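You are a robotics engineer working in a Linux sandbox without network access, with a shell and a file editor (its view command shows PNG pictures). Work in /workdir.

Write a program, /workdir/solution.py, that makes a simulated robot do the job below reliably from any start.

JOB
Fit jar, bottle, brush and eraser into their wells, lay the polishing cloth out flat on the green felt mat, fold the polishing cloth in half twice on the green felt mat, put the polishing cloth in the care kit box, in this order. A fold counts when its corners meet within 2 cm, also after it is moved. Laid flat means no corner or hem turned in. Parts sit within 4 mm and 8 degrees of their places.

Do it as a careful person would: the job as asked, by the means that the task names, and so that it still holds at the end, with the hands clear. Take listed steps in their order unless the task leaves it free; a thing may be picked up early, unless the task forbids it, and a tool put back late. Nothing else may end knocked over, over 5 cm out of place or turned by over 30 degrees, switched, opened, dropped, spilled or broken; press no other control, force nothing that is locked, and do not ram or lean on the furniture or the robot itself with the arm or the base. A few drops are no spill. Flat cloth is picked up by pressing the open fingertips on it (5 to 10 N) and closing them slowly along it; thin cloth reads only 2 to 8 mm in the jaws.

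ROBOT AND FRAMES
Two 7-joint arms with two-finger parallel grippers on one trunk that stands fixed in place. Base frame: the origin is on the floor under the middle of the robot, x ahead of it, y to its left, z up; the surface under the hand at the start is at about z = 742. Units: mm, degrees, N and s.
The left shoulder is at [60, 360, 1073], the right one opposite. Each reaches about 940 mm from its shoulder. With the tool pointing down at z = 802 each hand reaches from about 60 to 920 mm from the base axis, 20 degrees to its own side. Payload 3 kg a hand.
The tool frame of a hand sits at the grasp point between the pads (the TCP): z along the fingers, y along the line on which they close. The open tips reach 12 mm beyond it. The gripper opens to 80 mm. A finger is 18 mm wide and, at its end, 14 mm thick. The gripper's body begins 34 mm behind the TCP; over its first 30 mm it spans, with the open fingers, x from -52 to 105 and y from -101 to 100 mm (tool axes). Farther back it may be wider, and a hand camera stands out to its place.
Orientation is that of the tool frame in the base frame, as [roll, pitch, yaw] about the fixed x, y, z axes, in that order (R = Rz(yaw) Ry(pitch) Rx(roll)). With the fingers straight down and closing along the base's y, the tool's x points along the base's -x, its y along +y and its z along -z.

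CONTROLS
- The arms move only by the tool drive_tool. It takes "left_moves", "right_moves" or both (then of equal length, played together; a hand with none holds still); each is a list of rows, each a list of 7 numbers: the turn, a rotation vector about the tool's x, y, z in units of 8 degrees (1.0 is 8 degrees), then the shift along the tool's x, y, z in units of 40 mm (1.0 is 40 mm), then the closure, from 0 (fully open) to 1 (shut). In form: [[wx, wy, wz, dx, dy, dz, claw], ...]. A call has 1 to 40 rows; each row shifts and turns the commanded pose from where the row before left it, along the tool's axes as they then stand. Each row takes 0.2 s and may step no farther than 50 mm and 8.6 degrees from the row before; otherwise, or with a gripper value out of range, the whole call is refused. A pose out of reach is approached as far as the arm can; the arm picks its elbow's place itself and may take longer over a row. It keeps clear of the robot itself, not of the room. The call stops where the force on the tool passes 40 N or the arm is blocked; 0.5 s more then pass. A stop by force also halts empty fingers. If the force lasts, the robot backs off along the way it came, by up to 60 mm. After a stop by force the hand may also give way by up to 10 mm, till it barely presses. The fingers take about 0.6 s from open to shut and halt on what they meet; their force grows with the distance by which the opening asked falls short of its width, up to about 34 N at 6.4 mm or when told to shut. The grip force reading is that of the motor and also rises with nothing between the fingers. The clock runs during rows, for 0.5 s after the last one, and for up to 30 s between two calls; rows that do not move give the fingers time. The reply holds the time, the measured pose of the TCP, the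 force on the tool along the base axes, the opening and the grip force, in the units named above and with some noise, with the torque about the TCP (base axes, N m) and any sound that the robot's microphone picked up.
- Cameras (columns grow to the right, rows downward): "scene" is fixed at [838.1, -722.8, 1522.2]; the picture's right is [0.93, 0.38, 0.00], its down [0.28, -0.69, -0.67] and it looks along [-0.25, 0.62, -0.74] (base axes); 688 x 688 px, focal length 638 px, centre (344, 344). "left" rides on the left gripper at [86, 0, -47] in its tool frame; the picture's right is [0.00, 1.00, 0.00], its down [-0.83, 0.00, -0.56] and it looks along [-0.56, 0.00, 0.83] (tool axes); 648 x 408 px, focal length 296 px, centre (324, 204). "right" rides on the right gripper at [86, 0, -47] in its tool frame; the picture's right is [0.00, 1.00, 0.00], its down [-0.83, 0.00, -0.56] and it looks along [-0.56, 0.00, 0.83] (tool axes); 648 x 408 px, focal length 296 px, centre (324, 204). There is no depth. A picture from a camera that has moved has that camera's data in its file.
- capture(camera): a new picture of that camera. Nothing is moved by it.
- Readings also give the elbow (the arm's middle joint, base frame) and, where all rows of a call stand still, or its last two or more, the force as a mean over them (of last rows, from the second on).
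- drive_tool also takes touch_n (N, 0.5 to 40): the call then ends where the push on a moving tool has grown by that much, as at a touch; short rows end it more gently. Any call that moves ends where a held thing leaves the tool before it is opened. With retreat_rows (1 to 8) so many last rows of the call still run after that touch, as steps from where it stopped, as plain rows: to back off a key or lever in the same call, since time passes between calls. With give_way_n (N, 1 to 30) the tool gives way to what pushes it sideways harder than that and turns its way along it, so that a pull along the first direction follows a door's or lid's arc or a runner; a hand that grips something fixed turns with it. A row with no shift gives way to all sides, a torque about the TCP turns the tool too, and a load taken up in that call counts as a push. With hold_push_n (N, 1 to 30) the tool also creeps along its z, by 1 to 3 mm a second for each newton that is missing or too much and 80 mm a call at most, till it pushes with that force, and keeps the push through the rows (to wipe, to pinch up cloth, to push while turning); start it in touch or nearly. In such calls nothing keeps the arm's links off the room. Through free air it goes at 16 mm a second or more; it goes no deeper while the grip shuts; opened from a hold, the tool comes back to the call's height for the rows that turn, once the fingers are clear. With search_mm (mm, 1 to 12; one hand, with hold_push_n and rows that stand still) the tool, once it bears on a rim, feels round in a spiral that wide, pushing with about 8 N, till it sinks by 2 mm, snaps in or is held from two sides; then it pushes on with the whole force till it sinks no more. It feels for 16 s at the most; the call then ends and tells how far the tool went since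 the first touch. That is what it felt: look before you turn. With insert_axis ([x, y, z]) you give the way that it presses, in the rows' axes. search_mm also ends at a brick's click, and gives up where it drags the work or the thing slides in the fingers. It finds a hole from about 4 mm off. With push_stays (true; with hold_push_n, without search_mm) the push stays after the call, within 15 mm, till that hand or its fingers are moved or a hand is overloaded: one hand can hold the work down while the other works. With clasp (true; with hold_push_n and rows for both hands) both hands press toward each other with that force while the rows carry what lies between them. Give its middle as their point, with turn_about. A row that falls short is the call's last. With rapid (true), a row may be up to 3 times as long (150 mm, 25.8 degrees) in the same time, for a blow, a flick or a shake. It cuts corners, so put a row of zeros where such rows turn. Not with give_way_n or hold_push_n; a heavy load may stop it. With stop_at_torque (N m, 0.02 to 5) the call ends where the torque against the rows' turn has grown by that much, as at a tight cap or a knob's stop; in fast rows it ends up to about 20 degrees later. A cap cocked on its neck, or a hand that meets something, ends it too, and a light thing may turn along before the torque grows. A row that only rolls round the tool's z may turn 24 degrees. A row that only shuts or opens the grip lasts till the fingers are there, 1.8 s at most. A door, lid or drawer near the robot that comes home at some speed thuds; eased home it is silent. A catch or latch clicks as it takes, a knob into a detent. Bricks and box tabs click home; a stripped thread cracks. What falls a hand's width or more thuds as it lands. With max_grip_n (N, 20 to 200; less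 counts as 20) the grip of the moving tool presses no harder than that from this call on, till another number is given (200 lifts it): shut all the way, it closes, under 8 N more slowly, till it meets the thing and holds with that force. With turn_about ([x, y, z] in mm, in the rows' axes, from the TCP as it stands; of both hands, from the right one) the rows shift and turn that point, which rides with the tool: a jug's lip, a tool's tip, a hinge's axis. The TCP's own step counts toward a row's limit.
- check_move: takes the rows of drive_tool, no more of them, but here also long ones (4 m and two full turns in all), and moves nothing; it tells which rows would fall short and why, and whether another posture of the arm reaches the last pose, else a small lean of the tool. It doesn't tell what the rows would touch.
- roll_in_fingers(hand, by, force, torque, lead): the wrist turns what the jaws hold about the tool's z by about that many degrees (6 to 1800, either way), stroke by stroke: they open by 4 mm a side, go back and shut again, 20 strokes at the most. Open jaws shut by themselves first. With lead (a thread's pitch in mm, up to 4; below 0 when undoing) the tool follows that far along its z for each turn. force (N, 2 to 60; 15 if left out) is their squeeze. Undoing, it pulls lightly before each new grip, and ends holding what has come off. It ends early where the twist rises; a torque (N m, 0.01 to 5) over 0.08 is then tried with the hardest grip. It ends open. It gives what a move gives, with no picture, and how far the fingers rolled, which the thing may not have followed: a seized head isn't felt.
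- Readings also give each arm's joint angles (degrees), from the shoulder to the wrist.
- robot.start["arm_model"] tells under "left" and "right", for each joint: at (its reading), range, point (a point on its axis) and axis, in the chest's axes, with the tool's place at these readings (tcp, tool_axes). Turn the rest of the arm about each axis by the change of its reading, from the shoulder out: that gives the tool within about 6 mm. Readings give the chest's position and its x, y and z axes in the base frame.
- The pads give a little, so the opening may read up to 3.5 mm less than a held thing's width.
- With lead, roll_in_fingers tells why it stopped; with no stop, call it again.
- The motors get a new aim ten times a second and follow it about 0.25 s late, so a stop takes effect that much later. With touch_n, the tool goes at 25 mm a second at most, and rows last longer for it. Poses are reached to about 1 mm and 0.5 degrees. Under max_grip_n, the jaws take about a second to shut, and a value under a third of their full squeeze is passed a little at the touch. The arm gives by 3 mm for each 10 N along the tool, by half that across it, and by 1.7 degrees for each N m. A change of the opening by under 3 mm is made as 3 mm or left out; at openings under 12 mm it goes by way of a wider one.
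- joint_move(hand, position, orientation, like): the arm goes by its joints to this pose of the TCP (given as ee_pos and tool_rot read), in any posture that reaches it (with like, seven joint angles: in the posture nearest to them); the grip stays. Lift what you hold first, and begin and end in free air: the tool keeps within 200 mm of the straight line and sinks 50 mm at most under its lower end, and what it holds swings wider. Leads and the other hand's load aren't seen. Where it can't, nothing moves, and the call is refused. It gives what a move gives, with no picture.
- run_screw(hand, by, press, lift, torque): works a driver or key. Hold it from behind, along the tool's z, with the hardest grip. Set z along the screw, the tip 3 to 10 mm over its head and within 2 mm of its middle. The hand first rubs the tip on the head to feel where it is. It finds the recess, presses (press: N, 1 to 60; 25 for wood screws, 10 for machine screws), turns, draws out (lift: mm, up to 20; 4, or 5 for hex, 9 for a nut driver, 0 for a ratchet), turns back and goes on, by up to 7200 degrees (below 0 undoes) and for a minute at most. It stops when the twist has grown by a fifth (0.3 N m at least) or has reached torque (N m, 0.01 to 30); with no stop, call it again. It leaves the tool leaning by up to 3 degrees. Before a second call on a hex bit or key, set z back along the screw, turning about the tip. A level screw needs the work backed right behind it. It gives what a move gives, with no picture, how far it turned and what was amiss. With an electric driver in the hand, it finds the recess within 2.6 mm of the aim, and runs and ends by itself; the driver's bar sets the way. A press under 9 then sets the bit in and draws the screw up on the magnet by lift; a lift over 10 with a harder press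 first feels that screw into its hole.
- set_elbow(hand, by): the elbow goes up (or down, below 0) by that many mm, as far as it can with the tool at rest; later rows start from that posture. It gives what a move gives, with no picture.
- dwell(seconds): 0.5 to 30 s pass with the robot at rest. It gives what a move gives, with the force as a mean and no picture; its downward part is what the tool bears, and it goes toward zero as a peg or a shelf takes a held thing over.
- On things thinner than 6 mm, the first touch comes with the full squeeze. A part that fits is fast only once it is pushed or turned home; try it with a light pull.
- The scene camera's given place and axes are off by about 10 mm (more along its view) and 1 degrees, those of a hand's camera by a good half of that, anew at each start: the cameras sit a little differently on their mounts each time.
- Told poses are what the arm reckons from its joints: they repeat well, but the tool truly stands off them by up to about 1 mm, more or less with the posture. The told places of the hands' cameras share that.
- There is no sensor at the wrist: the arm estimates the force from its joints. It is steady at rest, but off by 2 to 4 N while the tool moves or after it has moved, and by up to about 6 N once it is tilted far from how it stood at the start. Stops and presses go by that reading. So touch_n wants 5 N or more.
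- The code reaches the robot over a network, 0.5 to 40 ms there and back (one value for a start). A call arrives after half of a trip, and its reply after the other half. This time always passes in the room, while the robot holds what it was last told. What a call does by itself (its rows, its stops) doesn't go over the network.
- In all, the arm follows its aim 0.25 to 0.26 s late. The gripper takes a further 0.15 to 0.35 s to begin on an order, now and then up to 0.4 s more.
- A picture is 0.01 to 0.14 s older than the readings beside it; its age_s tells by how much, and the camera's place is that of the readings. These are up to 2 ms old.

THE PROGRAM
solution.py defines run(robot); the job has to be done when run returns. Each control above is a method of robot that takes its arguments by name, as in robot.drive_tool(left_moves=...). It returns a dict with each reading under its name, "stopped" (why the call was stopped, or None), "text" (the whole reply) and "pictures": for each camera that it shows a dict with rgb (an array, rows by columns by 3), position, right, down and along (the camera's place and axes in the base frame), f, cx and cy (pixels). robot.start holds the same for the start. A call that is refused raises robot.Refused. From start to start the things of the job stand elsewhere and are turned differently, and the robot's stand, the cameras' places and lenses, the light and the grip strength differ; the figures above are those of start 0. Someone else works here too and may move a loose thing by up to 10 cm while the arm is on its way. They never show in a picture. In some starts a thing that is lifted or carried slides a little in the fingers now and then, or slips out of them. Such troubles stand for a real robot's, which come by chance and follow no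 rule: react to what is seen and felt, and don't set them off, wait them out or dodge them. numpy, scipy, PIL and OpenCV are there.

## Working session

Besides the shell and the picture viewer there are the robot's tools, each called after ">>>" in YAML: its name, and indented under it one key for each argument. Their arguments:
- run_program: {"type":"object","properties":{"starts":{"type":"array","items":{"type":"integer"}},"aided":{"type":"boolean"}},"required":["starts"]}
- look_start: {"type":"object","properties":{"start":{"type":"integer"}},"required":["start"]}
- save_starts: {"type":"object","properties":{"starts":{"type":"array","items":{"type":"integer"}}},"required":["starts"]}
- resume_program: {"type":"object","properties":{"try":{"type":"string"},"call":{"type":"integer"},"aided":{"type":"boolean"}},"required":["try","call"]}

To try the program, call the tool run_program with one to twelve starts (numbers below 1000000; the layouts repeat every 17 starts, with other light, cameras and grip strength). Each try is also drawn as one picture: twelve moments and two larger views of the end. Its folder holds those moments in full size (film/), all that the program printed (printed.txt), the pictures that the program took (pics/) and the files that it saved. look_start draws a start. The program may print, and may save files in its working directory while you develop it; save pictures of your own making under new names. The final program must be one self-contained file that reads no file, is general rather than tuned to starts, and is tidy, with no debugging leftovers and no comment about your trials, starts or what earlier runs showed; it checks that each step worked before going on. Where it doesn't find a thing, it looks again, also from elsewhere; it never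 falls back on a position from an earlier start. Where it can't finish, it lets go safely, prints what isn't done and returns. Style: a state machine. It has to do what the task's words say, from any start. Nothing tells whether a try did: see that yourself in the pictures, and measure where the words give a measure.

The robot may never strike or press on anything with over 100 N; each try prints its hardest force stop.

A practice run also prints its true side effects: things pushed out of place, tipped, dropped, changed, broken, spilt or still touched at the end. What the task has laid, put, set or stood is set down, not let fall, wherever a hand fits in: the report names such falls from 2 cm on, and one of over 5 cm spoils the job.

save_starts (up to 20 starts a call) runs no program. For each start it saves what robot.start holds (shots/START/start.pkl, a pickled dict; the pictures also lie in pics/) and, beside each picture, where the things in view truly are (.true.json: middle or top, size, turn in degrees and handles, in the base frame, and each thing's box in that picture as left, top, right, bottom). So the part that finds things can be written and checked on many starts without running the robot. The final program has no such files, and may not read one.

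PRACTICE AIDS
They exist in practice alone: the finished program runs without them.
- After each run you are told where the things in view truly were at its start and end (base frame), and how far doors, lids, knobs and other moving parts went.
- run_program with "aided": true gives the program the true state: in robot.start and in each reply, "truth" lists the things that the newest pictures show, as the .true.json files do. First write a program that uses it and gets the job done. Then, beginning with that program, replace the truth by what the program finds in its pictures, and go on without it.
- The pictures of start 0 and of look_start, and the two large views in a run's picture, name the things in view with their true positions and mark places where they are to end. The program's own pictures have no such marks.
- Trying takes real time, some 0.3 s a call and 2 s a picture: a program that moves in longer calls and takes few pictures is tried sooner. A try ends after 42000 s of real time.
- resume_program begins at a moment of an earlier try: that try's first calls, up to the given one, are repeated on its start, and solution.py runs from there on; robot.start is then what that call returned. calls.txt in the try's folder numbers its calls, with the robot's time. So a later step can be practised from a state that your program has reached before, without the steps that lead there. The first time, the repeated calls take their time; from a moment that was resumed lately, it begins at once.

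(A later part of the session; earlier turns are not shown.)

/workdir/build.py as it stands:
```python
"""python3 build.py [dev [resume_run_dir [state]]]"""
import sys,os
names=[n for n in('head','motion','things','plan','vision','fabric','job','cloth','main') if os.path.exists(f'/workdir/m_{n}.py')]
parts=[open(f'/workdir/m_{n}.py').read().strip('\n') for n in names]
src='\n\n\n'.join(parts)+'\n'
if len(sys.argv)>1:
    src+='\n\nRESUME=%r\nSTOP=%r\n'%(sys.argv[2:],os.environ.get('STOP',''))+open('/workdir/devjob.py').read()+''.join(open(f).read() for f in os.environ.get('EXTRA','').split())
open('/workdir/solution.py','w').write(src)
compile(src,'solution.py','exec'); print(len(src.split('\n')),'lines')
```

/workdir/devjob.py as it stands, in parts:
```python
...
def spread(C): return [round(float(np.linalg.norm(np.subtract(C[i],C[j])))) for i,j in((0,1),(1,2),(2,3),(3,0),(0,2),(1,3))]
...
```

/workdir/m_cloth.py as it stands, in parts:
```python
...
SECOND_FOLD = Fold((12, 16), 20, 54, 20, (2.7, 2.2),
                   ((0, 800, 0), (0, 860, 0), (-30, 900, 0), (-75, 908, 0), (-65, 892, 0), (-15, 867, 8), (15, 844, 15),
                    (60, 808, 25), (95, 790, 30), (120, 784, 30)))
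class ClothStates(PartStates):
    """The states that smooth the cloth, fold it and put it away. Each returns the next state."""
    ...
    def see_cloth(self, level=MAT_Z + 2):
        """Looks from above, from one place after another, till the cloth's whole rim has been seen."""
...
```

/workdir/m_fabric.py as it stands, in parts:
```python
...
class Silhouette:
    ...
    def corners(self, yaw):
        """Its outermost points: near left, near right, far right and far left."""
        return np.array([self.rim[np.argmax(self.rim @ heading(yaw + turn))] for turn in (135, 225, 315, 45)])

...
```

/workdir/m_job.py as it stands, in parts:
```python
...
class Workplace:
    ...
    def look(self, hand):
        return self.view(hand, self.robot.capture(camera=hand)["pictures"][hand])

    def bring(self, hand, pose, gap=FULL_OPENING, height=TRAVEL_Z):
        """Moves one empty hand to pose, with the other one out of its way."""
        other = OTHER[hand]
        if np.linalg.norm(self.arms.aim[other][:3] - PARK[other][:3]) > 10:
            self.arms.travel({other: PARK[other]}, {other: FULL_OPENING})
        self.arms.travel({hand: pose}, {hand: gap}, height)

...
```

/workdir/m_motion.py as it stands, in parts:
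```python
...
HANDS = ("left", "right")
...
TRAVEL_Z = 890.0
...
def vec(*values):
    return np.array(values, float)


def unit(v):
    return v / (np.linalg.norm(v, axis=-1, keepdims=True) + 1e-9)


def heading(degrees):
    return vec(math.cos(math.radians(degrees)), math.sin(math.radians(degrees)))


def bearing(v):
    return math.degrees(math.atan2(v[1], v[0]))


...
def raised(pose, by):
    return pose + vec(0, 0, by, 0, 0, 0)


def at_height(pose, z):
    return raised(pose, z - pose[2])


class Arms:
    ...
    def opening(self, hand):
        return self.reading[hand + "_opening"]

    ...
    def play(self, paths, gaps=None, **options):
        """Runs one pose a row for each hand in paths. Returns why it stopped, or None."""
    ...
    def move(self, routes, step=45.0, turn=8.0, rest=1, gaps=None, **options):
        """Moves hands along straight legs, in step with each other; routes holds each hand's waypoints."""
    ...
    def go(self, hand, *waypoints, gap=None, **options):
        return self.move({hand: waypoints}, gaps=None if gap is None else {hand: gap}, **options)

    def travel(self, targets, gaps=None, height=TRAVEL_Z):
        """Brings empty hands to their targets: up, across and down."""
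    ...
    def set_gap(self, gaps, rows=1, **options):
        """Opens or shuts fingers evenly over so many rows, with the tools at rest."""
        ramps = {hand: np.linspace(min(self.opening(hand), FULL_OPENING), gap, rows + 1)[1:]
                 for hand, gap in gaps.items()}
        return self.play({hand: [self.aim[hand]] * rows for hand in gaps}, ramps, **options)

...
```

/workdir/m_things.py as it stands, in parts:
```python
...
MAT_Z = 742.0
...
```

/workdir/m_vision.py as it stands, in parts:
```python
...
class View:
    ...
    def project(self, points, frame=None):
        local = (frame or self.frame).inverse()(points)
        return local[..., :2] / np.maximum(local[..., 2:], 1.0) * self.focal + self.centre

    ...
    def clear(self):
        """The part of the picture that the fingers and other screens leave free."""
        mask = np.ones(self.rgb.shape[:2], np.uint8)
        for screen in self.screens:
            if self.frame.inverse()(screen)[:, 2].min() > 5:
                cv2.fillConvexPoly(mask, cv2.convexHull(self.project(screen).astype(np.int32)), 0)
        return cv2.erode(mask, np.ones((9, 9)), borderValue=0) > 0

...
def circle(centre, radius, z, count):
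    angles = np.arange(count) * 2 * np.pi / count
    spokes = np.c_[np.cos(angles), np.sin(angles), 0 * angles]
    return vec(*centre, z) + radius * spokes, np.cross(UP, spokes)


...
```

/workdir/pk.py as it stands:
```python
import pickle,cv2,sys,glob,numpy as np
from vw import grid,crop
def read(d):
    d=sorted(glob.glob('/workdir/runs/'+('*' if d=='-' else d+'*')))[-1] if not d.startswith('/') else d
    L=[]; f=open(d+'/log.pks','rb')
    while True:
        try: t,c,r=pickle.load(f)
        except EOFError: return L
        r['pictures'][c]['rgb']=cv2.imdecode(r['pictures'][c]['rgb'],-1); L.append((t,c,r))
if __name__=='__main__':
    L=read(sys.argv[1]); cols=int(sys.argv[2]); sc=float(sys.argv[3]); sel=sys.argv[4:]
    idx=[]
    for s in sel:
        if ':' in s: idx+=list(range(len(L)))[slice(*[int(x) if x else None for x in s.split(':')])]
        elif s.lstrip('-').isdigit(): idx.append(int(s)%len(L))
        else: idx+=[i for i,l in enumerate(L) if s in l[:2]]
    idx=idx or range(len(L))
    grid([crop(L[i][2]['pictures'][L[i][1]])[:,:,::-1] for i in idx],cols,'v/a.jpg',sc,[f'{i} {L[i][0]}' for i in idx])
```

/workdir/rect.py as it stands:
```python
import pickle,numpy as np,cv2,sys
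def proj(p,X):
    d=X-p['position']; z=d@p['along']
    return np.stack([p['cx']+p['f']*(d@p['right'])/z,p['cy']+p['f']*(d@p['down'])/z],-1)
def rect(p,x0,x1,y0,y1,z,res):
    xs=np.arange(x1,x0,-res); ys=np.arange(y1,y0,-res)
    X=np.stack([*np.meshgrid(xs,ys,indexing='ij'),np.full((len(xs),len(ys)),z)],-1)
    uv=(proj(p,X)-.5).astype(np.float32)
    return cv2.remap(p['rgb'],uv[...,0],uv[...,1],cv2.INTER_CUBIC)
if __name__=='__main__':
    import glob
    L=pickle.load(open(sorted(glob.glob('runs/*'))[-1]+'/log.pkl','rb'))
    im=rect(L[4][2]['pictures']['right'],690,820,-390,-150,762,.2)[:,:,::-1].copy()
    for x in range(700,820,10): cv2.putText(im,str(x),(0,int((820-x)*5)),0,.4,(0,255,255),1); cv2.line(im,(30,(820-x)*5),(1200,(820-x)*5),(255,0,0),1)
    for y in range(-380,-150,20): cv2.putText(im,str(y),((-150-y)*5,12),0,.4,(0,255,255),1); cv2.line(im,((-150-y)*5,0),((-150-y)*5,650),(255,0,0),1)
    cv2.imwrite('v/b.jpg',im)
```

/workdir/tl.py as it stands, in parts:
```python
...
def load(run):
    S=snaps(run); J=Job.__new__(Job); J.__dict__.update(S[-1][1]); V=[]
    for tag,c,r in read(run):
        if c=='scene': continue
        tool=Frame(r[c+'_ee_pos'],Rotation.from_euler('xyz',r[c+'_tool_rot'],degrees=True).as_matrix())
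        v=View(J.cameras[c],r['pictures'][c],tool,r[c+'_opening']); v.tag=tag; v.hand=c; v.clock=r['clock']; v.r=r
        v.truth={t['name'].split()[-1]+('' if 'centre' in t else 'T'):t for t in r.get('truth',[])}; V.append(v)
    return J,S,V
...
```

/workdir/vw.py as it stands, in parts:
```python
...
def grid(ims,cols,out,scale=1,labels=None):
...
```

View /workdir/v/a.jpg

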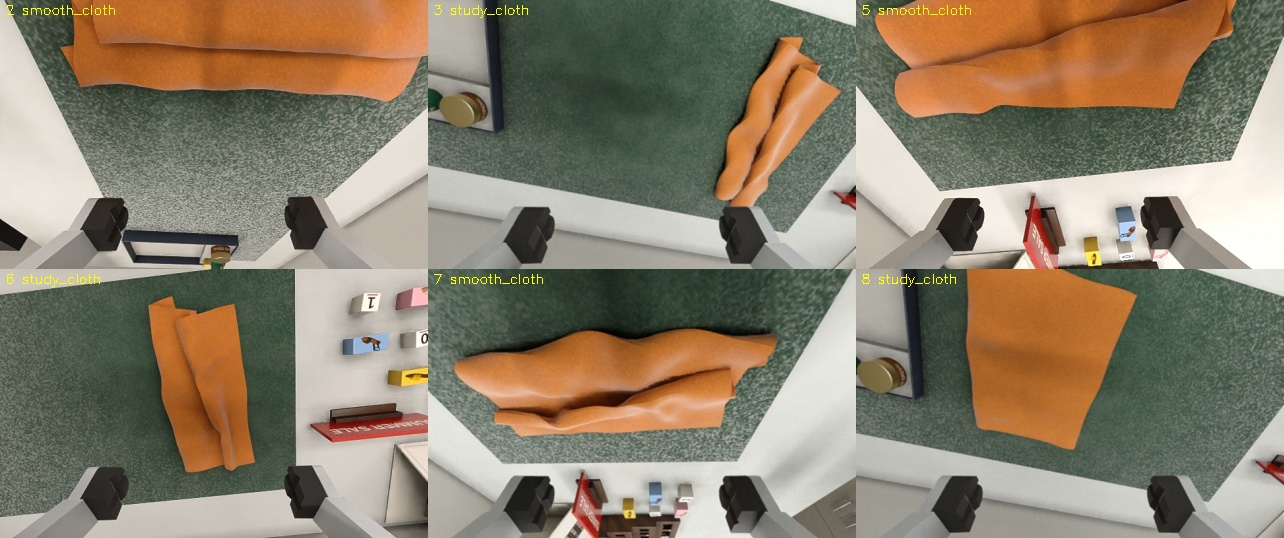

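```bash
cd /workdir; for n in 017 018 019 020 021 023 024 025 026 027 028 029 030 031 032 033 034 035 036 037 038 039 040 041 042 043; do d=runs/${n}_start10; echo "== $n $(grep -hE 'gather|scoop|pinch\(|bear|close_in' $d/solution.py | sed 's/; *r\.[a-z]*([^)]*)//g; s/^ *//' | tr '\n' ';' | cut -c1-170)"; grep -E "^(gather|scoop|shut|pinch) " $d/printed.txt | sed -E 's/, \[[^]]*\]//g' | tr '\n' ' ' | cut -c1-150; tail -1 $d/printed.txt | cut -c1-130; done
```

```text
== 017 L=(C[0]+C[3])/2; R=(C[1]+C[2])/2; u=unit(L-R); d=vec(-u[1],u[0]); yaw=bearing(u)-90;gather(a,h,P,u*gap/2,gap);
gather 2.8 [ 6.363e+02 -9.170e+01  7.567e+02 -0.000e+00 -1.000e-01  3.000e-01] 
[251.4, 220.0, 36.4, 5.4, 33.7, 255.3]
== 018 L=(C[0]+C[3])/2; R=(C[1]+C[2])/2; u=unit(L-R); d=vec(-u[1],u[0]); yaw=bearing(u)-90;
4.0
== 019 
[59.7, 19.2, 51.5, 4.5, 49.1, 60.8]
== 020 L=(C[0]+C[3])/2; R=(C[1]+C[2])/2; u=unit(L-R); d=vec(-u[1],u[0]); yaw=bearing(u)-90;gather2(a,P);
gather {'left': (3.6), 'right': (3.2)} 
[75.5, 14.1, 57.3, 10.6, 65.0, 68.9]
== 021 L=(C[0]+C[3])/2; R=(C[1]+C[2])/2; u=unit(L-R); d=vec(-u[1],u[0]); yaw=bearing(u)-90;gather2(a,P,force=16);
gather {'left': (0.0), 'right': (2.0)} 
[82.8, 59.4, 37.2, 93.3, 127.0, 42.1]
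== 023 L=(C[0]+C[3])/2; R=(C[1]+C[2])/2; u=unit(L-R); d=vec(-u[1],u[0]); yaw=bearing(u)-90;gather2(a,P,force=16);
gather {'left': (3.6, 37.5), 'right': (3.4, 43.3)} 
[53.3, 52.0, 26.9, 16.3, 11.4, 65.0]
== 024 L=(C[0]+C[3])/2; R=(C[1]+C[2])/2; u=unit(L-R); d=vec(-u[1],u[0]); yaw=bearing(u)-90;gather3(a,r,P,force=16);
gather {'left': (3.6, 43.1), 'right': (8.8, 34.3)} 
[17.9, 22.0, 22.3, 21.4, 23.5, 34.3]
== 025 L=(C[0]+C[3])/2; R=(C[1]+C[2])/2; u=unit(L-R); d=vec(-u[1],u[0]); yaw=bearing(u)-90; n=np.linalg.norm(L-R);scoop(a,r,P,u);
scoop {'left': (0.0, 32.4), 'right': (0.0, 33.2)} 
[304.3, 6.5, 305.2, 6.6, 299.2, 310.4]
== 026 L=(C[0]+C[3])/2; R=(C[1]+C[2])/2; u=unit(L-R); d=vec(-u[1],u[0]); yaw=bearing(u)-90; n=np.linalg.norm(L-R); u=-u;scoop(a,r,P,u);
scoop {'left': (4.6, 42.8), 'right': (3.2, 42.7)} 
[49.6, 5.4, 63.3, 23.9, 45.3, 68.0]
== 027 L=(C[0]+C[3])/2; R=(C[1]+C[2])/2; u=unit(L-R); d=vec(-u[1],u[0]); yaw=bearing(u)-90; n=np.linalg.norm(L-R); u=-u;scoop(a,r,P,u);
scoop {'left': (4.0, 41.5), 'right': (2.8, 43.2)} 
[85.2, 6.8, 17.7, 79.3, 79.1, 19.5]
== 028 L=(C[0]+C[3])/2; R=(C[1]+C[2])/2; u=unit(L-R); d=vec(-u[1],u[0]); yaw=bearing(u)-90; n=np.linalg.norm(L-R); u=-u;scoop(a,r,P,u,I);
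scoop {'left': (3.4, 42.7), 'right': (2.8, 42.9)} 
[111.3, 5.8, 45.2, 64.3, 106.9, 48.7]
== 029 L=(C[0]+C[3])/2; R=(C[1]+C[2])/2; u=unit(L-R); d=vec(-u[1],u[0]); yaw=bearing(u)-90;
3.6 3.2
== 030 
[49.7, 52.4, 20.6, 9.2, 14.8, 57.8]
== 031 L=(C[0]+C[3])/2; R=(C[1]+C[2])/2; u=unit(L-R); d=vec(-u[1],u[0]); yaw=bearing(u)-90;Q=bear(a,P,force); gather4(a,r,Q);
gather {'left': (3.6, 43.4), 'right': (3.6, 42.8)} 
hang #19 ([[751, 55, 777], [753, 37, 743], [787, 69, 779], [746, 51, 776]], 926.0, 0.13, {})
== 032 L=(C[0]+C[3])/2; R=(C[1]+C[2])/2; u=unit(L-R); d=vec(-u[1],u[0]); yaw=bearing(u)-90;Q=bear(a,{'right':P['right']},force,gap=46); gather4(a,None,Q,stages=((16,5),));Q=bear
gather {'right': (4.4, 6.5)} gather {'left': (2.4, 42.9)} 
hang #25 ([[679, -115, 743], [778, -29, 746], [782, 40, 759], [755, 33, 757]], 911.0, 0.16, {})
== 033 Q=bear(a,{'left':P['left']},force,gap=80); gather4(a,r,Q);
gather {'left': (4.8, 27.6)} 
hang #20 ([[755, 57, 777], [762, 41, 775], [762, 40, 780], [729, 50, 791]], 931.0, 0.12, {})
== 034 
[11.0, 4.2, 45.5, 38.1, 8.6, 47.0]
== 035 L=(C[0]+C[3])/2; R=(C[1]+C[2])/2; u=unit(L-R); d=vec(-u[1],u[0]); yaw=bearing(u)-90;Q=bear(a,P,force); gather5(a,r,Q);
gather {'left': (4.4, 15.3), 'right': (4.0, 43.0)} 
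hang #25 ([[767, 47, 776], [791, 23, 743], [778, 54, 777], [741, 48, 775]], 924.0, 0.12, {})
== 036 L=(C[0]+C[3])/2; R=(C[1]+C[2])/2; u=unit(L-R); d=vec(-u[1],u[0]); yaw=bearing(u)-90;QR=bear(a,{'right':P['right']},force); close_in(a,QR,20);QL=bear(a,{'left':P['left']},
hang #29 ([[776, 61, 759], [791, 55, 761], [781, 65, 777], [760, 70, 775]], 928.0, 0.11, {})
== 037 L=(C[0]+C[3])/2; R=(C[1]+C[2])/2; u=unit(L-R); d=vec(-u[1],u[0]); yaw=bearing(u)-90;QR=bear(a,{'right':P['right']},force); close_in(a,QR,16);QL=bear(a,{'left':P['left']},
4.6 2.0
== 038 L=(C[0]+C[3])/2; R=(C[1]+C[2])/2; u=unit(L-R); d=vec(-u[1],u[0]); yaw=bearing(u)-90;Q=bear(a,{h:P[h] for h in hs},force);close_in(a,Q,g),hs[0]);
2.8 2.0
== 039 L=(C[0]+C[3])/2; R=(C[1]+C[2])/2; u=unit(L-R); d=vec(-u[1],u[0]); yaw=bearing(u)-90;Q=bear(a,{h:P[h] for h in hs},force);close_in(a,Q,g),hs[0]);
2.2 2.8
== 040 
4.2 3.6
== 041 L=(C[0]+C[3])/2; R=(C[1]+C[2])/2; u=unit(L-R); d=vec(-u[1],u[0]); yaw=bearing(u)-90;Q=bear(a,P,force,gap=60); close_in(a,Q,36);Q=bear(a,P,force,gap=74);close_in(a,Q,g),'l
4.6 4.0
== 042 L=(C[0]+C[3])/2; R=(C[1]+C[2])/2; u=unit(L-R); d=vec(-u[1],u[0]); yaw=bearing(u)-90;Q=bear(a,P,force,gap=60 if two else 54); close_in(a,Q,34);Q=bear(a,P,force,gap=76);clo
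3.6 2.2
== 043 L=(C[0]+C[3])/2; R=(C[1]+C[2])/2; u=unit(L-R); d=vec(-u[1],u[0]); yaw=bearing(u)-90;Q=bear(a,P,force,gap=60 if two else 54); close_in(a,Q,34);Q=bear(a,P,force,gap=76);clo
3.2 3.6
```

```bash
cd /workdir; wc -l runs/058_start21/calls.txt; sed -n '100,104p;275,292p' runs/058_start21/calls.txt | cut -c1-120; ls runs/058_start21/ | grep snap | tail -8; grep -E "^#(17[5-9]|18[0-5]) " runs/058_start21/trace.txt | cut -c1-90; cat runs/018_start10/solution.py | sed -n 5,20p; cat runs/018_start10/printed.txt
```

```text
339 runs/058_start21/calls.txt
100 131.0 s drive_tool
101 132.8 s drive_tool
102 132.8 s capture
103 133.6 s drive_tool
104 138.9 s drive_tool
275 365.3 s drive_tool
276 366.5 s drive_tool
277 367.6 s drive_tool
278 371.7 s drive_tool
279 372.8 s drive_tool
280 374.2 s drive_tool
281 376.9 s drive_tool
282 376.9 s capture
283 377.8 s drive_tool
284 379.7 s drive_tool
285 379.8 s capture
286 380.7 s drive_tool
287 383.9 s drive_tool
288 384.0 s capture
289 384.1 s capture
290 385.6 s drive_tool
291 386.8 s drive_tool
292 388.5 s drive_tool
snap_298.1_020_smooth_cloth.pkl
snap_312.8_021_study_cloth.pkl
snap_323.8_022_fold_once.pkl
snap_354.1_023_turn_strip.pkl
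snap_372.8_024_fold_twice.pkl
snap_405.9_025_turn_packet.pkl
snap_428.6_026_stow_cloth.pkl
snap_450.1_027_check_all.pkl
#175 t=367.6 real 9 n=3 {'hold_push_n': 5}  | r [577.2, 4.1, 756.5] [-180.0, 0.1, -179.3] 
#176 t=371.7 real 42 n=18 {'hold_push_n': 5}  | r [674.9, 1.2, 756.6] [180.0, -0.3, -90.3]
#177 t=372.8 real 8 n=2   | r [675.1, 0.2, 803.7] [179.9, -0.3, -89.9] F[1.6, 2.7, 0.6] o8
#178 t=374.2 real 3 n=4   | r [675.0, 0.5, 889.2] [179.9, -0.3, -89.9] F[0.2, 0.6, -0.3] o
#179 t=376.9 real 7 n=11   | r [654.1, -6.4, 1019.6] [-179.9, -10.2, -165.1] F[-0.4, 1.8, 
#180 pic 34 right fold_twice
#181 t=377.8 real 2 n=1   | r [654.3, -6.5, 1019.5] [-179.9, -10.2, -165.0] F[-0.4, 1.8, -
#182 t=379.7 real 5 n=7   | r [615.1, 3.4, 1021.0] [179.9, -19.7, -123.7] F[0.3, 3.2, 0.6]
#183 pic 35 right fold_twice
#184 t=380.7 real 2 n=1   | l [429.7, 420.0, 1000.2] [179.8, 0.0, -179.9] F[-1.2, 0.4, 0.5
#185 t=383.9 real 8 n=13   | l [678.7, 119.8, 891.0] [-179.3, 20.4, 87.0] F[-0.3, -1.1, 0.
        C=r.cloth('0')[:,:2]
        L=(C[0]+C[3])/2; R=(C[1]+C[2])/2; u=unit(L-R); d=vec(-u[1],u[0]); yaw=bearing(u)-90
        h='right'
        P=vec(*((L+R)/2+d*45),0,yaw,0,0)
        a.go(h,at_height(P,800),gap=80)
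        a.go(h,at_height(P,760),step=15)
        for F in (3,6,10,20):
            a.play({h:[a.aim[h]]*4},hold_push_n=F); r.cloth(f'F{F}',h)
            slide(a,{h:P+vec(*d*20,0,0,0,0)},F,step=5); r.cloth('out',h)
            slide(a,{h:P},F,step=5); r.cloth('back',h)
        for g0,g1 in[(80,60),(60,40),(40,20),(20,0)]:
            a.play({h:[a.aim[h]]*5},{h:np.linspace(g0,g1,6)[1:]},hold_push_n=20); r.cloth(str(g1),h)
        a.set_gap({h:0}); print(a.opening(h))
    finally: r.save()
0 #1 ([[690, 158, 743], [688, -147, 745], [692, -142, 746], [692, 164, 745]], 763.0, 0.51, {})
F3 #5 ([[690, 158, 743], [688, -147, 745], [692, -142, 746], [692, 164, 745]], 763.0, 0.51, {})
out #7 ([[674, 156, 743], [674, -146, 745], [677, -141, 746], [676, 162, 745]], 762.0, 0.52, {})
back #9 ([[685, 159, 743], [686, -147, 745], [689, -142, 746], [687, 165, 745]], 763.0, 0.52, {})
F6 #11 ([[686, 158, 743], [686, -147, 745], [689, -142, 746], [688, 165, 745]], 763.0, 0.52, {})
out #13 ([[674, 156, 743], [675, -146, 745], [677, -141, 746], [676, 162, 744]], 762.0, 0.52, {})
back #15 ([[685, 158, 743], [685, -147, 745], [688, -142, 746], [687, 165, 745]], 763.0, 0.52, {})
F10 #17 ([[685, 158, 743], [686, -147, 745], [689, -142, 745], [688, 165, 745]], 763.0, 0.52, {})
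out #19 ([[675, 156, 743], [676, -146, 745], [678, -141, 746], [678, 162, 745]], 762.0, 0.52, {})
back #21 ([[685, 159, 743], [685, -146, 745], [688, -142, 746], [687, 165, 745]], 763.0, 0.52, {})
F20 #23 ([[685, 159, 743], [685, -146, 745], [688, -142, 745], [687, 165, 745]], 763.0, 0.52, {})
out #25 ([[678, 156, 743], [678, -146, 745], [681, -141, 746], [681, 162, 745]], 763.0, 0.51, {})
back #27 ([[682, 159, 743], [681, -146, 745], [684, -142, 745], [685, 165, 745]], 763.0, 0.51, {})
60 #29 ([[688, 148, 743], [688, -134, 745], [690, -130, 746], [691, 153, 745]], 768.0, 0.49, {})
40 #31 ([[692, 137, 743], [689, -124, 745], [692, -120, 746], [695, 142, 745]], 784.0, 0.45, {})
20 #33 ([[695, 128, 743], [691, -112, 745], [694, -108, 745], [698, 133, 745]], 794.0, 0.41, {})
0 #35 ([[698, 120, 743], [689, -108, 745], [692, -103, 745], [701, 125, 745]], 797.0, 0.39, {})
4.0
```

```bash
cd /workdir; grep -E "truth polishing" runs/058_start21/trace.txt | tail -7 | cut -c1-150; cat > t11.py <<'E'
from tl import *
# python3 t11.py run cx cy size scale idx...
J,S,V=load(sys.argv[1]); cx,cy,size,sc=map(float,sys.argv[2:6]); ims=[];lab=[]
n=int(size*sc); xs=cx+size/2-np.arange(n)/sc; ys=cy+size/2-np.arange(n)/sc
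P=np.stack([*np.meshgrid(xs,ys,indexing='ij'),np.full((n,n),744.)],-1)
for k in map(int,sys.argv[6:]):
    v=V[k]; px=v.project(P).astype(np.float32)
    im=cv2.remap(np.clip(v.colours*200,0,255).astype(np.uint8)[:,:,::-1]*v.clear[...,None],px,None,cv2.INTER_CUBIC)
    c=v.truth.get('cloth')
    for p in (c['own_corners'] if c else []): cv2.circle(im,(int((ys[0]-p[1])*sc),int((xs[0]-p[0])*sc)),3,(255,0,0),1)
    ims.append(im); lab.append(f'{k} {v.tag} {v.hand}')
grid(ims,min(len(ims),max(1,1300//n)),'v/a.jpg',1,lab)
E
python3 t11.py 058_start21 672 0 340 1.25 35 36 39
```

```text
     truth polishing cloth [[530, 72, 743], [507, -159, 743], [785, -151, 743], [828, 22, 743]] 0.78 764.0
     truth polishing cloth [[519, 306, 743], [511, 2, 743], [816, -7, 743], [822, 301, 744]] 1.0 749.0
     truth polishing cloth [[493, 160, 743], [494, -143, 743], [802, -141, 743], [793, 168, 743]] 1.0 747.0
     truth polishing cloth [[641, 165, 743], [651, -142, 744], [655, -143, 745], [642, 165, 746]] 0.53 762.0
     truth polishing cloth [[519, 75, 743], [825, 61, 744], [826, 65, 745], [519, 76, 746]] 0.52 762.0
     truth polishing cloth [[517, 65, 743], [821, 47, 744], [815, 48, 745], [538, 73, 745]] 0.48 765.0
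     truth polishing cloth [[501, -160, 743], [553, 92, 744], [553, 89, 745], [506, -141, 744]] 0.47 770.0
```

View /workdir/v/a.jpg

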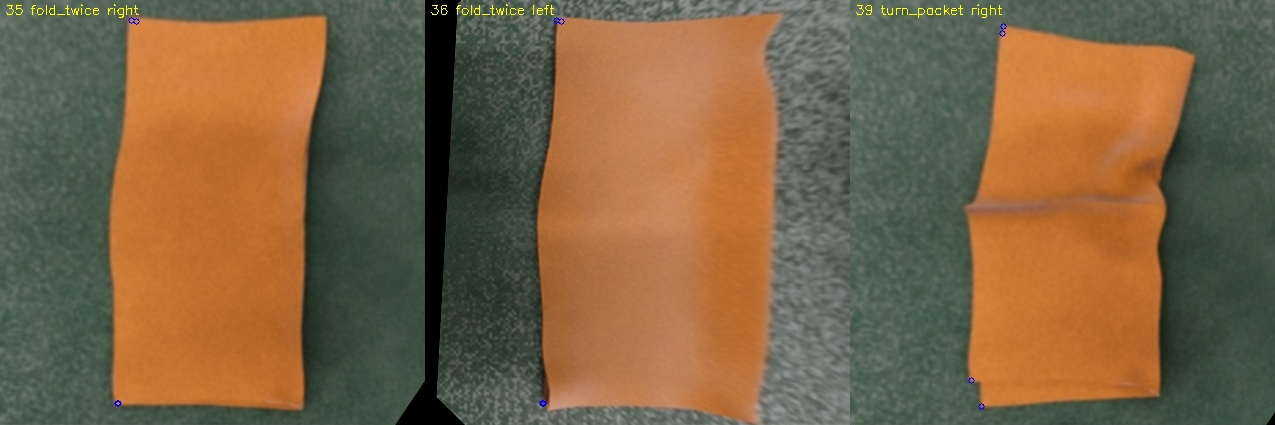

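```bash
cd /workdir; sed -n 4,20p runs/019_start10/solution.py | cut -c1-220; cat runs/019_start10/printed.txt; sed -n 5,20p runs/033_start10/solution.py | cut -c1-220; cat runs/033_start10/printed.txt runs/034_start10/printed.txt runs/051_start10/printed.txt | cut -c1-130; python3 vw.py runs/019_start10 3 0.66
```

```text
    try:
        h='right'; P=a.pose(h); u=heading(P[3]+90); a.gap[h]=0
        def one(*pts,**k): a.go(h,*[vec(*(P[:2]-u*s),z,*P[3:]) for s,z in pts],**k)
        one((0,820),(-30,880),step=20,rest=2); r.cloth('hang'); r.snap(h)
        one((-10,860),(30,815),step=15,rest=0); r.cloth('half')
        one((65,780),(85,765),step=15,rest=0); r.cloth('down'); r.snap(h)
        a.set_gap({h:40},rows=4); r.cloth('open',h); a.go(h,a.aim[h]+vec(*-u*15,50,0,0,0),step=20)
        a.go(h,vec(580,-20,950,0,-20,0),gap=80); print(spread(r.cloth('fold2',h))); r.snap('scene')
    finally: r.save()
hang #2 ([[701, 31, 750], [661, 1, 743], [682, -4, 747], [703, 41, 748]], 897.0, 0.13, {})
half #5 ([[696, 23, 743], [661, 2, 743], [682, -3, 743], [704, 63, 743]], 831.0, 0.21, {})
down #7 ([[708, 20, 743], [660, -2, 743], [681, -11, 743], [708, 24, 743]], 785.0, 0.24, {})
open #10 ([[705, 40, 743], [659, 4, 743], [678, 0, 743], [703, 44, 743]], 777.0, 0.26, {})
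fold2 #13 ([[705, 41, 743], [659, 3, 743], [678, 0, 743], [703, 45, 743]], 776.0, 0.27, {})
[59.7, 19.2, 51.5, 4.5, 49.1, 60.8]
        force=15; yaw=87.7; u=heading(yaw+90); d=vec(-u[1],u[0])
        P={h:a.pose(h) for h in HANDS}
        P['left'][3:]=yaw-180,20,-.6*force/16; P['right'][3:]=yaw,20,0
        a.move({'right':[at_height(P['right'],810)+vec(*(-d*12),0,0,0,0)],'left':[at_height(P['left'],790)]},step=10,gaps={'left':80}); r.cloth('up','left'); r.snap('scene')
        P['left'][:2]+=d*6
        Q=bear(a,{'left':P['left']},force,gap=80); r.snap('left','pressed'); gather4(a,r,Q)
        r.cloth('pinched','left'); P['right']=a.aim['right'].copy()
        def both(*pts,**k): a.move({h:[vec(*(P[h][:2]+u*s),z,*P[h][3:5],0) for s,z in pts] for h in HANDS},**k)
        both((0,810),step=20); r.cloth('800')
        both((0,860),(-30,900),(-80,905),step=25,rest=2); r.cloth('hang'); r.snap('left'); r.snap('right')
    finally: r.save()
up #2 ([[533, 39, 743], [830, 27, 745], [823, 27, 746], [531, 34, 747]], 811.0, 0.44, {})
60 #9 ([[544, 47, 743], [823, 29, 745], [816, 30, 746], [543, 42, 746]], 811.0, 0.41, {})
40 #12 ([[553, 53, 743], [812, 36, 745], [806, 36, 746], [551, 48, 747]], 811.0, 0.4, {})
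16 #14 ([[565, 63, 743], [801, 43, 745], [795, 43, 746], [563, 58, 745]], 811.0, 0.37, {})
gather {'left': (4.8, 27.6, [682.8, 37.5, 759.1, -92.4, 20.0, 0.2])}
pinched #16 ([[572, 67, 743], [795, 43, 745], [791, 43, 746], [570, 62, 746]], 811.0, 0.36, {})
800 #18 ([[594, 77, 743], [772, 49, 744], [766, 51, 745], [591, 73, 745]], 837.0, 0.31, {})
hang #20 ([[755, 57, 777], [762, 41, 775], [762, 40, 780], [729, 50, 791]], 931.0, 0.12, {})
down #2 ([[693, 56, 743], [697, 49, 746], [696, 51, 746], [655, 57, 743]], 798.0, 0.22, {})
fold2 #9 ([[693, 55, 743], [701, 48, 746], [700, 52, 747], [655, 57, 743]], 795.0, 0.25, {})
[11.0, 4.2, 45.5, 38.1, 8.6, 47.0]
hang #2 ([[701, -255, 780], [711, -260, 780], [714, -262, 792], [683, -247, 785]], 939.0, 0.08, {})
[11.2, 12.5, 35.1, 20.3, 19.0, 31.3]
down #5 ([[685, -249, 748], [685, -250, 753], [672, -246, 752], [666, -246, 747]], 785.0, 0.25, {})
[5.1, 13.6, 7.8, 19.3, 13.9, 20.3]
end #10 ([[685, -249, 748], [686, -250, 753], [673, -246, 752], [666, -246, 747]], 767.0, 0.28, {})
[5.2, 13.6, 8.6, 19.3, 13.0, 21.3]
```

View /workdir/v/a.jpg

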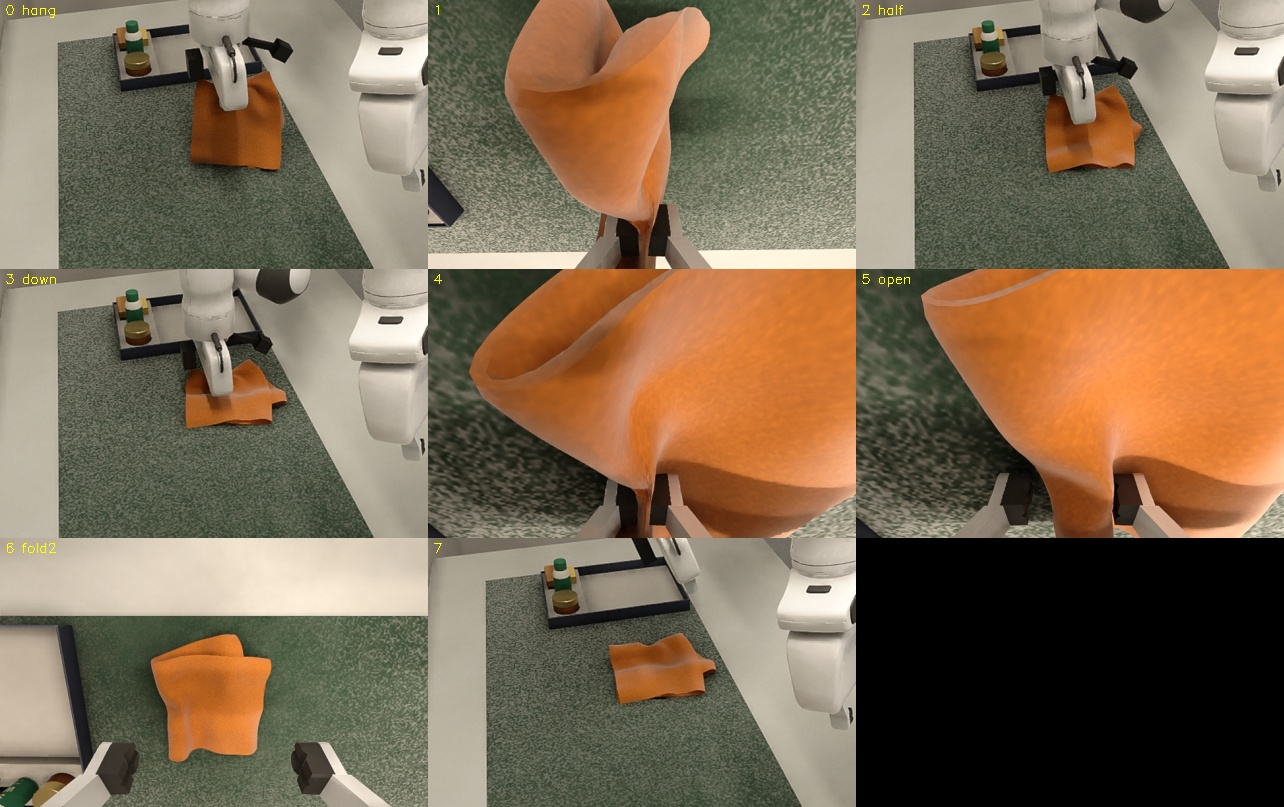

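```bash
cd /workdir; cat > x1.py <<'E'

def tr(job,tag,hand='left'):
    SPY.tag=tag; job.look(hand); t=SPY.known.get('polishing cloth'); print('\n',tag,t[0],spread(t[0]),t[2:],[job.arms.opening(h) for h in HANDS],end='')
def bear(a,poses,force):
    touch={h:MAT_Z+14.5+p[4]/10 for h,p in poses.items()}
    a.move({h:[at_height(p,touch[h]+3)] for h,p in poses.items()},step=15)
    Q={h:at_height(p,touch[h]-.55*force) for h,p in poses.items()}
    a.move({h:[p] for h,p in Q.items()},step=3); return Q
def close(a,Q,*stages):
    for gap in stages:
        for _ in range(5):
            now=max(a.opening(h) for h in Q)
            if gap and now<gap+3: break
            gaps=np.linspace(now,gap,1+max(1,round((now-gap)/5)))[1:] if gap else [0]
            if not a.play({h:[Q[h]]*len(gaps) for h in Q},dict.fromkeys(Q,gaps),max_grip_n=200 if gap else 20): break
            a.move({h:[Q[h]] for h in Q},gaps={h:a.opening(h) for h in Q})
        a.gap.update(dict.fromkeys(Q,gap))
def lay(job,P,u,path=SECOND_FOLD.path):
    a=job.arms
    def W(rows): return {h:[vec(*(P[h][:2]+u*s),z,*P[h][3:5],sd*t) for s,z,t in rows] for h,sd in zip(HANDS,(1,-1))}
    a.move(W(path[:4]),step=22,rest=2); tr(job,'hang'); job.look('right')
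    a.move(W(path[4:]),step=15,rest=0); tr(job,'down')
    a.set_gap(dict.fromkeys(HANDS,24)); a.move(W([(150,815,30)]),step=15,rest=0)
    a.move({h:[at_height(P[h],TRAVEL_Z)-vec(*heading(P[h][3])*50,0,0,0,0)] for h in HANDS},rest=0); tr(job,'end')
def fold_twice(self):
    n=int(os.path.basename(os.getcwd())[:3]); a=self.arms
    c=self.see_cloth(); K=c.corners(c.yaw); L=(K[0]+K[3])/2; R=(K[1]+K[2])/2; d=unit(R-L); yaw=bearing(d)+90; u=-heading(yaw)
    print('width',np.linalg.norm(L-R),yaw)
    gap=54
    if n%2==0:
        P={'right':vec(*(L+d*60),790,yaw+90,0,0)}
        self.bring('right',P['right']); Q=bear(a,P,14); close(a,Q,45); tr(self,'ridge','right'); a.go('right',raised(P['right'],20),step=10); gap=44
    P={'left':vec(*(L+d*16),790,yaw-90,20,-.6),'right':vec(*(L+d*142),790,yaw+90,20,.5)}
    a.travel({h:at_height(p,TRAVEL_Z)-vec(*heading(p[3])*50,0,0,0,0) for h,p in P.items()},dict.fromkeys(HANDS,gap))
    a.move({h:[P[h]] for h in P},step=30); tr(self,'over')
    Q=bear(a,P,20); close(a,Q,34); tr(self,'34'); close(a,Q,18,0); tr(self,'shut'); self.look('right')
    lay(self,P,u)
ClothStates.fold_twice=fold_twice
E
EXTRA=x1.py python3 build.py dev 058 fold_twice
```

```text
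1655 lines
```

>>> resume_program:
  try: "058_start21"
  call: 279
  aided: true

```text
start 21: the program ran to its end; ended at 411 s after 30 calls; force stops 0; side effects: none; picture: runs/059_start21/film.png
truly, at the start (base frame, mm): shoe cream jar middle [575.0, 49.0, 763.0], turned 173.0 degrees; sole wash bottle middle [753.0, 34.0, 788.0], turned 107.0 degrees; polish brush middle [727.0, -106.0, 760.0], turned 113.0 degrees; suede eraser middle [575.0, -182.0, 758.0], turned 45.0 degrees; polishing cloth middle [705.0, 215.0, 753.0], its own corners [[593.0, 294.0, 744.0], [530.0, 177.0, 743.0], [818.0, 170.0, 743.0], [873.0, 269.0, 750.0]], 38% lying open; green felt mat top [710.0, -65.0, 742.0], turned 90.0 degrees; care kit box top [616.0, -370.0, 746.0], turned -90.0 degrees; care kit box middle [655.0, -370.0, 755.0], turned -90.0 degrees; number one cube middle [580.0, 490.0, 754.0], turned -96.0 degrees; harbour style block middle [642.0, 495.0, 754.0], turned -87.0 degrees
truly, at the end (base frame, mm): shoe cream jar middle [757.0, -304.0, 771.0], turned 173.0 degrees; sole wash bottle middle [757.0, -361.0, 796.0], turned 108.0 degrees; polish brush middle [773.0, -428.0, 768.0], turned 90.0 degrees; suede eraser middle [736.0, -427.0, 766.0], turned 90.0 degrees; polishing cloth middle [628.0, 31.0, 753.0], its own corners [[671.0, 124.0, 743.0], [669.0, 128.0, 745.0], [665.0, 129.0, 749.0], [657.0, 109.0, 743.0]], 28% lying open; green felt mat top [710.0, -65.0, 742.0], turned 90.0 degrees; care kit box top [616.0, -370.0, 746.0], turned -90.0 degrees; dune style block middle [580.0, 580.0, 754.0], turned -90.0 degrees; care kit box middle [655.0, -370.0, 755.0], turned -90.0 degrees
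fold_twice width 153.02042347346972 -0.936122241356685

 over [[519, 75, 743], [825, 61, 744], [826, 65, 745], [519, 76, 746]] [306, 4, 307, 3, 307, 306] (0.52, 762.0) [55.7, 53.1]
 34 [[535, 83, 743], [817, 60, 744], [817, 65, 746], [535, 79, 745]] [283, 5, 282, 4, 283, 283] (0.47, 769.0) [32.5, 33.1]
 shut [[549, 88, 743], [807, 65, 744], [803, 71, 746], [548, 82, 745]] [259, 7, 255, 6, 255, 260] (0.43, 791.0) [3.8, 13.0]
 hang [[557, 100, 743], [789, 86, 744], [787, 92, 745], [558, 95, 745]] [232, 6, 229, 5, 230, 231] (0.43, 810.0) [3.8, 0.0]
 down [[670, 124, 743], [667, 128, 746], [663, 129, 748], [656, 109, 743]] [6, 5, 22, 21, 10, 22] (0.26, 790.0) [3.8, 0.0]
 end [[671, 124, 743], [669, 128, 745], [665, 129, 749], [657, 109, 743]] [5, 6, 22, 21, 10, 23] (0.28, 776.0) [23.8, 24.1]
```

>>> resume_program:
  try: "058_start21"
  call: 279
  aided: true

```text
start 21: the program ran to its end; ended at 425 s after 38 calls; force stops 0; side effects: none; picture: runs/060_start21/film.png
truly, at the start (base frame, mm): shoe cream jar middle [575.0, 49.0, 763.0], turned 173.0 degrees; sole wash bottle middle [753.0, 34.0, 788.0], turned 107.0 degrees; polish brush middle [727.0, -106.0, 760.0], turned 113.0 degrees; suede eraser middle [575.0, -182.0, 758.0], turned 45.0 degrees; polishing cloth middle [705.0, 215.0, 753.0], its own corners [[593.0, 294.0, 744.0], [530.0, 177.0, 743.0], [818.0, 170.0, 743.0], [873.0, 269.0, 750.0]], 38% lying open; green felt mat top [710.0, -65.0, 742.0], turned 90.0 degrees; care kit box top [616.0, -370.0, 746.0], turned -90.0 degrees; care kit box middle [655.0, -370.0, 755.0], turned -90.0 degrees; number one cube middle [580.0, 490.0, 754.0], turned -96.0 degrees; harbour style block middle [642.0, 495.0, 754.0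], turned -87.0 degrees
truly, at the end (base frame, mm): shoe cream jar middle [757.0, -304.0, 771.0], turned 173.0 degrees; sole wash bottle middle [757.0, -361.0, 796.0], turned 108.0 degrees; polish brush middle [773.0, -428.0, 768.0], turned 90.0 degrees; suede eraser middle [736.0, -427.0, 766.0], turned 90.0 degrees; polishing cloth middle [606.0, 6.0, 748.0], its own corners [[680.0, 84.0, 743.0], [686.0, 73.0, 745.0], [659.0, 94.0, 745.0], [655.0, 88.0, 743.0]], 29% lying open; green felt mat top [710.0, -65.0, 742.0], turned 90.0 degrees; care kit box top [616.0, -370.0, 746.0], turned -90.0 degrees; dune style block middle [580.0, 580.0, 754.0], turned -90.0 degrees; care kit box middle [655.0, -370.0, 755.0], turned -90.0 degrees
fold_twice width 152.029602380589 -1.1306909512379804

 ridge [[539, 77, 743], [807, 66, 744], [808, 71, 745], [539, 78, 746]] [268, 5, 269, 3, 269, 268] (0.46, 775.0) [79.5, 43.8]
 over [[539, 78, 743], [806, 67, 744], [806, 72, 745], [538, 79, 746]] [267, 5, 268, 3, 267, 268] (0.46, 775.0) [43.5, 43.2]
 34 [[547, 84, 743], [804, 67, 744], [802, 75, 746], [548, 84, 745]] [258, 8, 254, 2, 255, 257] (0.45, 775.0) [33.3, 33.3]
 shut [[550, 85, 743], [802, 68, 744], [786, 83, 743], [562, 88, 744]] [253, 22, 224, 12, 236, 241] (0.44, 781.0) [4.9, 2.6]
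 hang [[754, 77, 759], [767, 60, 759], [761, 80, 786], [735, 84, 781]] [21, 34, 27, 30, 28, 46] (0.1, 930.0) [4.1, 2.6]
 down [[680, 84, 743], [687, 73, 745], [658, 94, 745], [656, 89, 743]] [13, 36, 6, 25, 24, 35] (0.25, 802.0) [4.1, 2.6]
 end [[680, 84, 743], [686, 73, 745], [659, 94, 745], [655, 88, 743]] [13, 34, 7, 25, 23, 34] (0.29, 773.0) [24.1, 23.5]
```

```bash
cd /workdir; python3 - <<'E'
s=open('x1.py').read()
s=s[:s.index('    gap=54')]+'''    end,z={1:(40,768),0:(40,762)}[n%2]; gap=50
    P={'right':vec(*(L+d*65),790,yaw+90,0,0)}
    self.bring('right',P['right']); Q=bear(a,P,14); close(a,Q,end); a.set_gap({'right':end+4}); a.go('right',raised(P['right'],20),step=10); tr(self,'ridge','right')
    P={'left':vec(*(L+d*14),800,yaw-90,20,0),'right':vec(*(L+d*140),800,yaw+90,20,0)}
    a.travel({h:at_height(p,TRAVEL_Z)-vec(*heading(p[3])*50,0,0,0,0) for h,p in P.items()},dict.fromkeys(HANDS,gap))
    a.move({h:[P[h]] for h in P},step=30); tr(self,'over'); self.look('right')
    Q={h:at_height(p,z) for h,p in P.items()}; a.move({h:[Q[h]] for h in P},step=10)
    close(a,Q,18); tr(self,'18'); close(a,Q,0,0); tr(self,'shut'); self.look('right')
    lay(self,P,u)
ClothStates.fold_twice=fold_twice
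'''
open('x1.py','w').write(s)
E
EXTRA=x1.py python3 build.py dev 058 fold_twice
```

```text
1655 lines
```

>>> resume_program:
  try: "058_start21"
  call: 279
  aided: true

```text
start 21: the program ran to its end; ended at 428 s after 38 calls; force stops 0; side effects: none; picture: runs/061_start21/film.png
truly, at the start (base frame, mm): shoe cream jar middle [575.0, 49.0, 763.0], turned 173.0 degrees; sole wash bottle middle [753.0, 34.0, 788.0], turned 107.0 degrees; polish brush middle [727.0, -106.0, 760.0], turned 113.0 degrees; suede eraser middle [575.0, -182.0, 758.0], turned 45.0 degrees; polishing cloth middle [705.0, 215.0, 753.0], its own corners [[593.0, 294.0, 744.0], [530.0, 177.0, 743.0], [818.0, 170.0, 743.0], [873.0, 269.0, 750.0]], 38% lying open; green felt mat top [710.0, -65.0, 742.0], turned 90.0 degrees; care kit box top [616.0, -370.0, 746.0], turned -90.0 degrees; care kit box middle [655.0, -370.0, 755.0], turned -90.0 degrees; number one cube middle [580.0, 490.0, 754.0], turned -96.0 degrees; harbour style block middle [642.0, 495.0, 754.0], turned -87.0 degrees
truly, at the end (base frame, mm): shoe cream jar middle [757.0, -304.0, 771.0], turned 173.0 degrees; sole wash bottle middle [757.0, -361.0, 796.0], turned 108.0 degrees; polish brush middle [773.0, -428.0, 768.0], turned 90.0 degrees; suede eraser middle [736.0, -427.0, 766.0], turned 90.0 degrees; polishing cloth middle [624.0, -16.0, 750.0], its own corners [[709.0, 20.0, 743.0], [731.0, -13.0, 745.0], [680.0, 77.0, 744.0], [687.0, 65.0, 746.0]], 33% lying open; green felt mat top [710.0, -65.0, 742.0], turned 90.0 degrees; care kit box top [616.0, -370.0, 746.0], turned -90.0 degrees; dune style block middle [580.0, 580.0, 754.0], turned -90.0 degrees; care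 kit box middle [655.0, -370.0, 755.0], turned -90.0 degrees
fold_twice width 153.52035695633333 -0.9330735232184679

 ridge [[538, 77, 743], [807, 67, 744], [807, 71, 745], [537, 79, 746]] [269, 4, 270, 4, 269, 270] (0.46, 775.0) [79.5, 44.4]
 over [[538, 77, 743], [807, 67, 744], [807, 71, 745], [537, 79, 746]] [269, 4, 270, 4, 269, 270] (0.46, 775.0) [51.6, 50.5]
 18 [[538, 77, 743], [807, 67, 744], [788, 85, 743], [536, 77, 746]] [269, 26, 252, 4, 250, 271] (0.47, 774.0) [16.5, 16.5]
 shut [[537, 74, 743], [806, 66, 744], [789, 83, 743], [536, 73, 746]] [269, 24, 253, 3, 252, 270] (0.45, 775.0) [14.5, 2.6]
 hang [[692, 19, 743], [758, 11, 743], [753, 69, 766], [718, 63, 753]] [66, 63, 38, 52, 82, 66] (0.14, 914.0) [14.5, 2.6]
 down [[709, 20, 743], [732, -13, 744], [680, 77, 744], [687, 65, 746]] [40, 104, 14, 50, 64, 90] (0.3, 790.0) [14.5, 2.6]
 end [[709, 20, 743], [731, -13, 745], [680, 77, 744], [687, 65, 746]] [40, 103, 14, 50, 64, 90] (0.33, 774.0) [24.4, 23.5]
```

```bash
cd /workdir; python3 pk.py 061 3 0.66 2:
```

```text
(no output)
```

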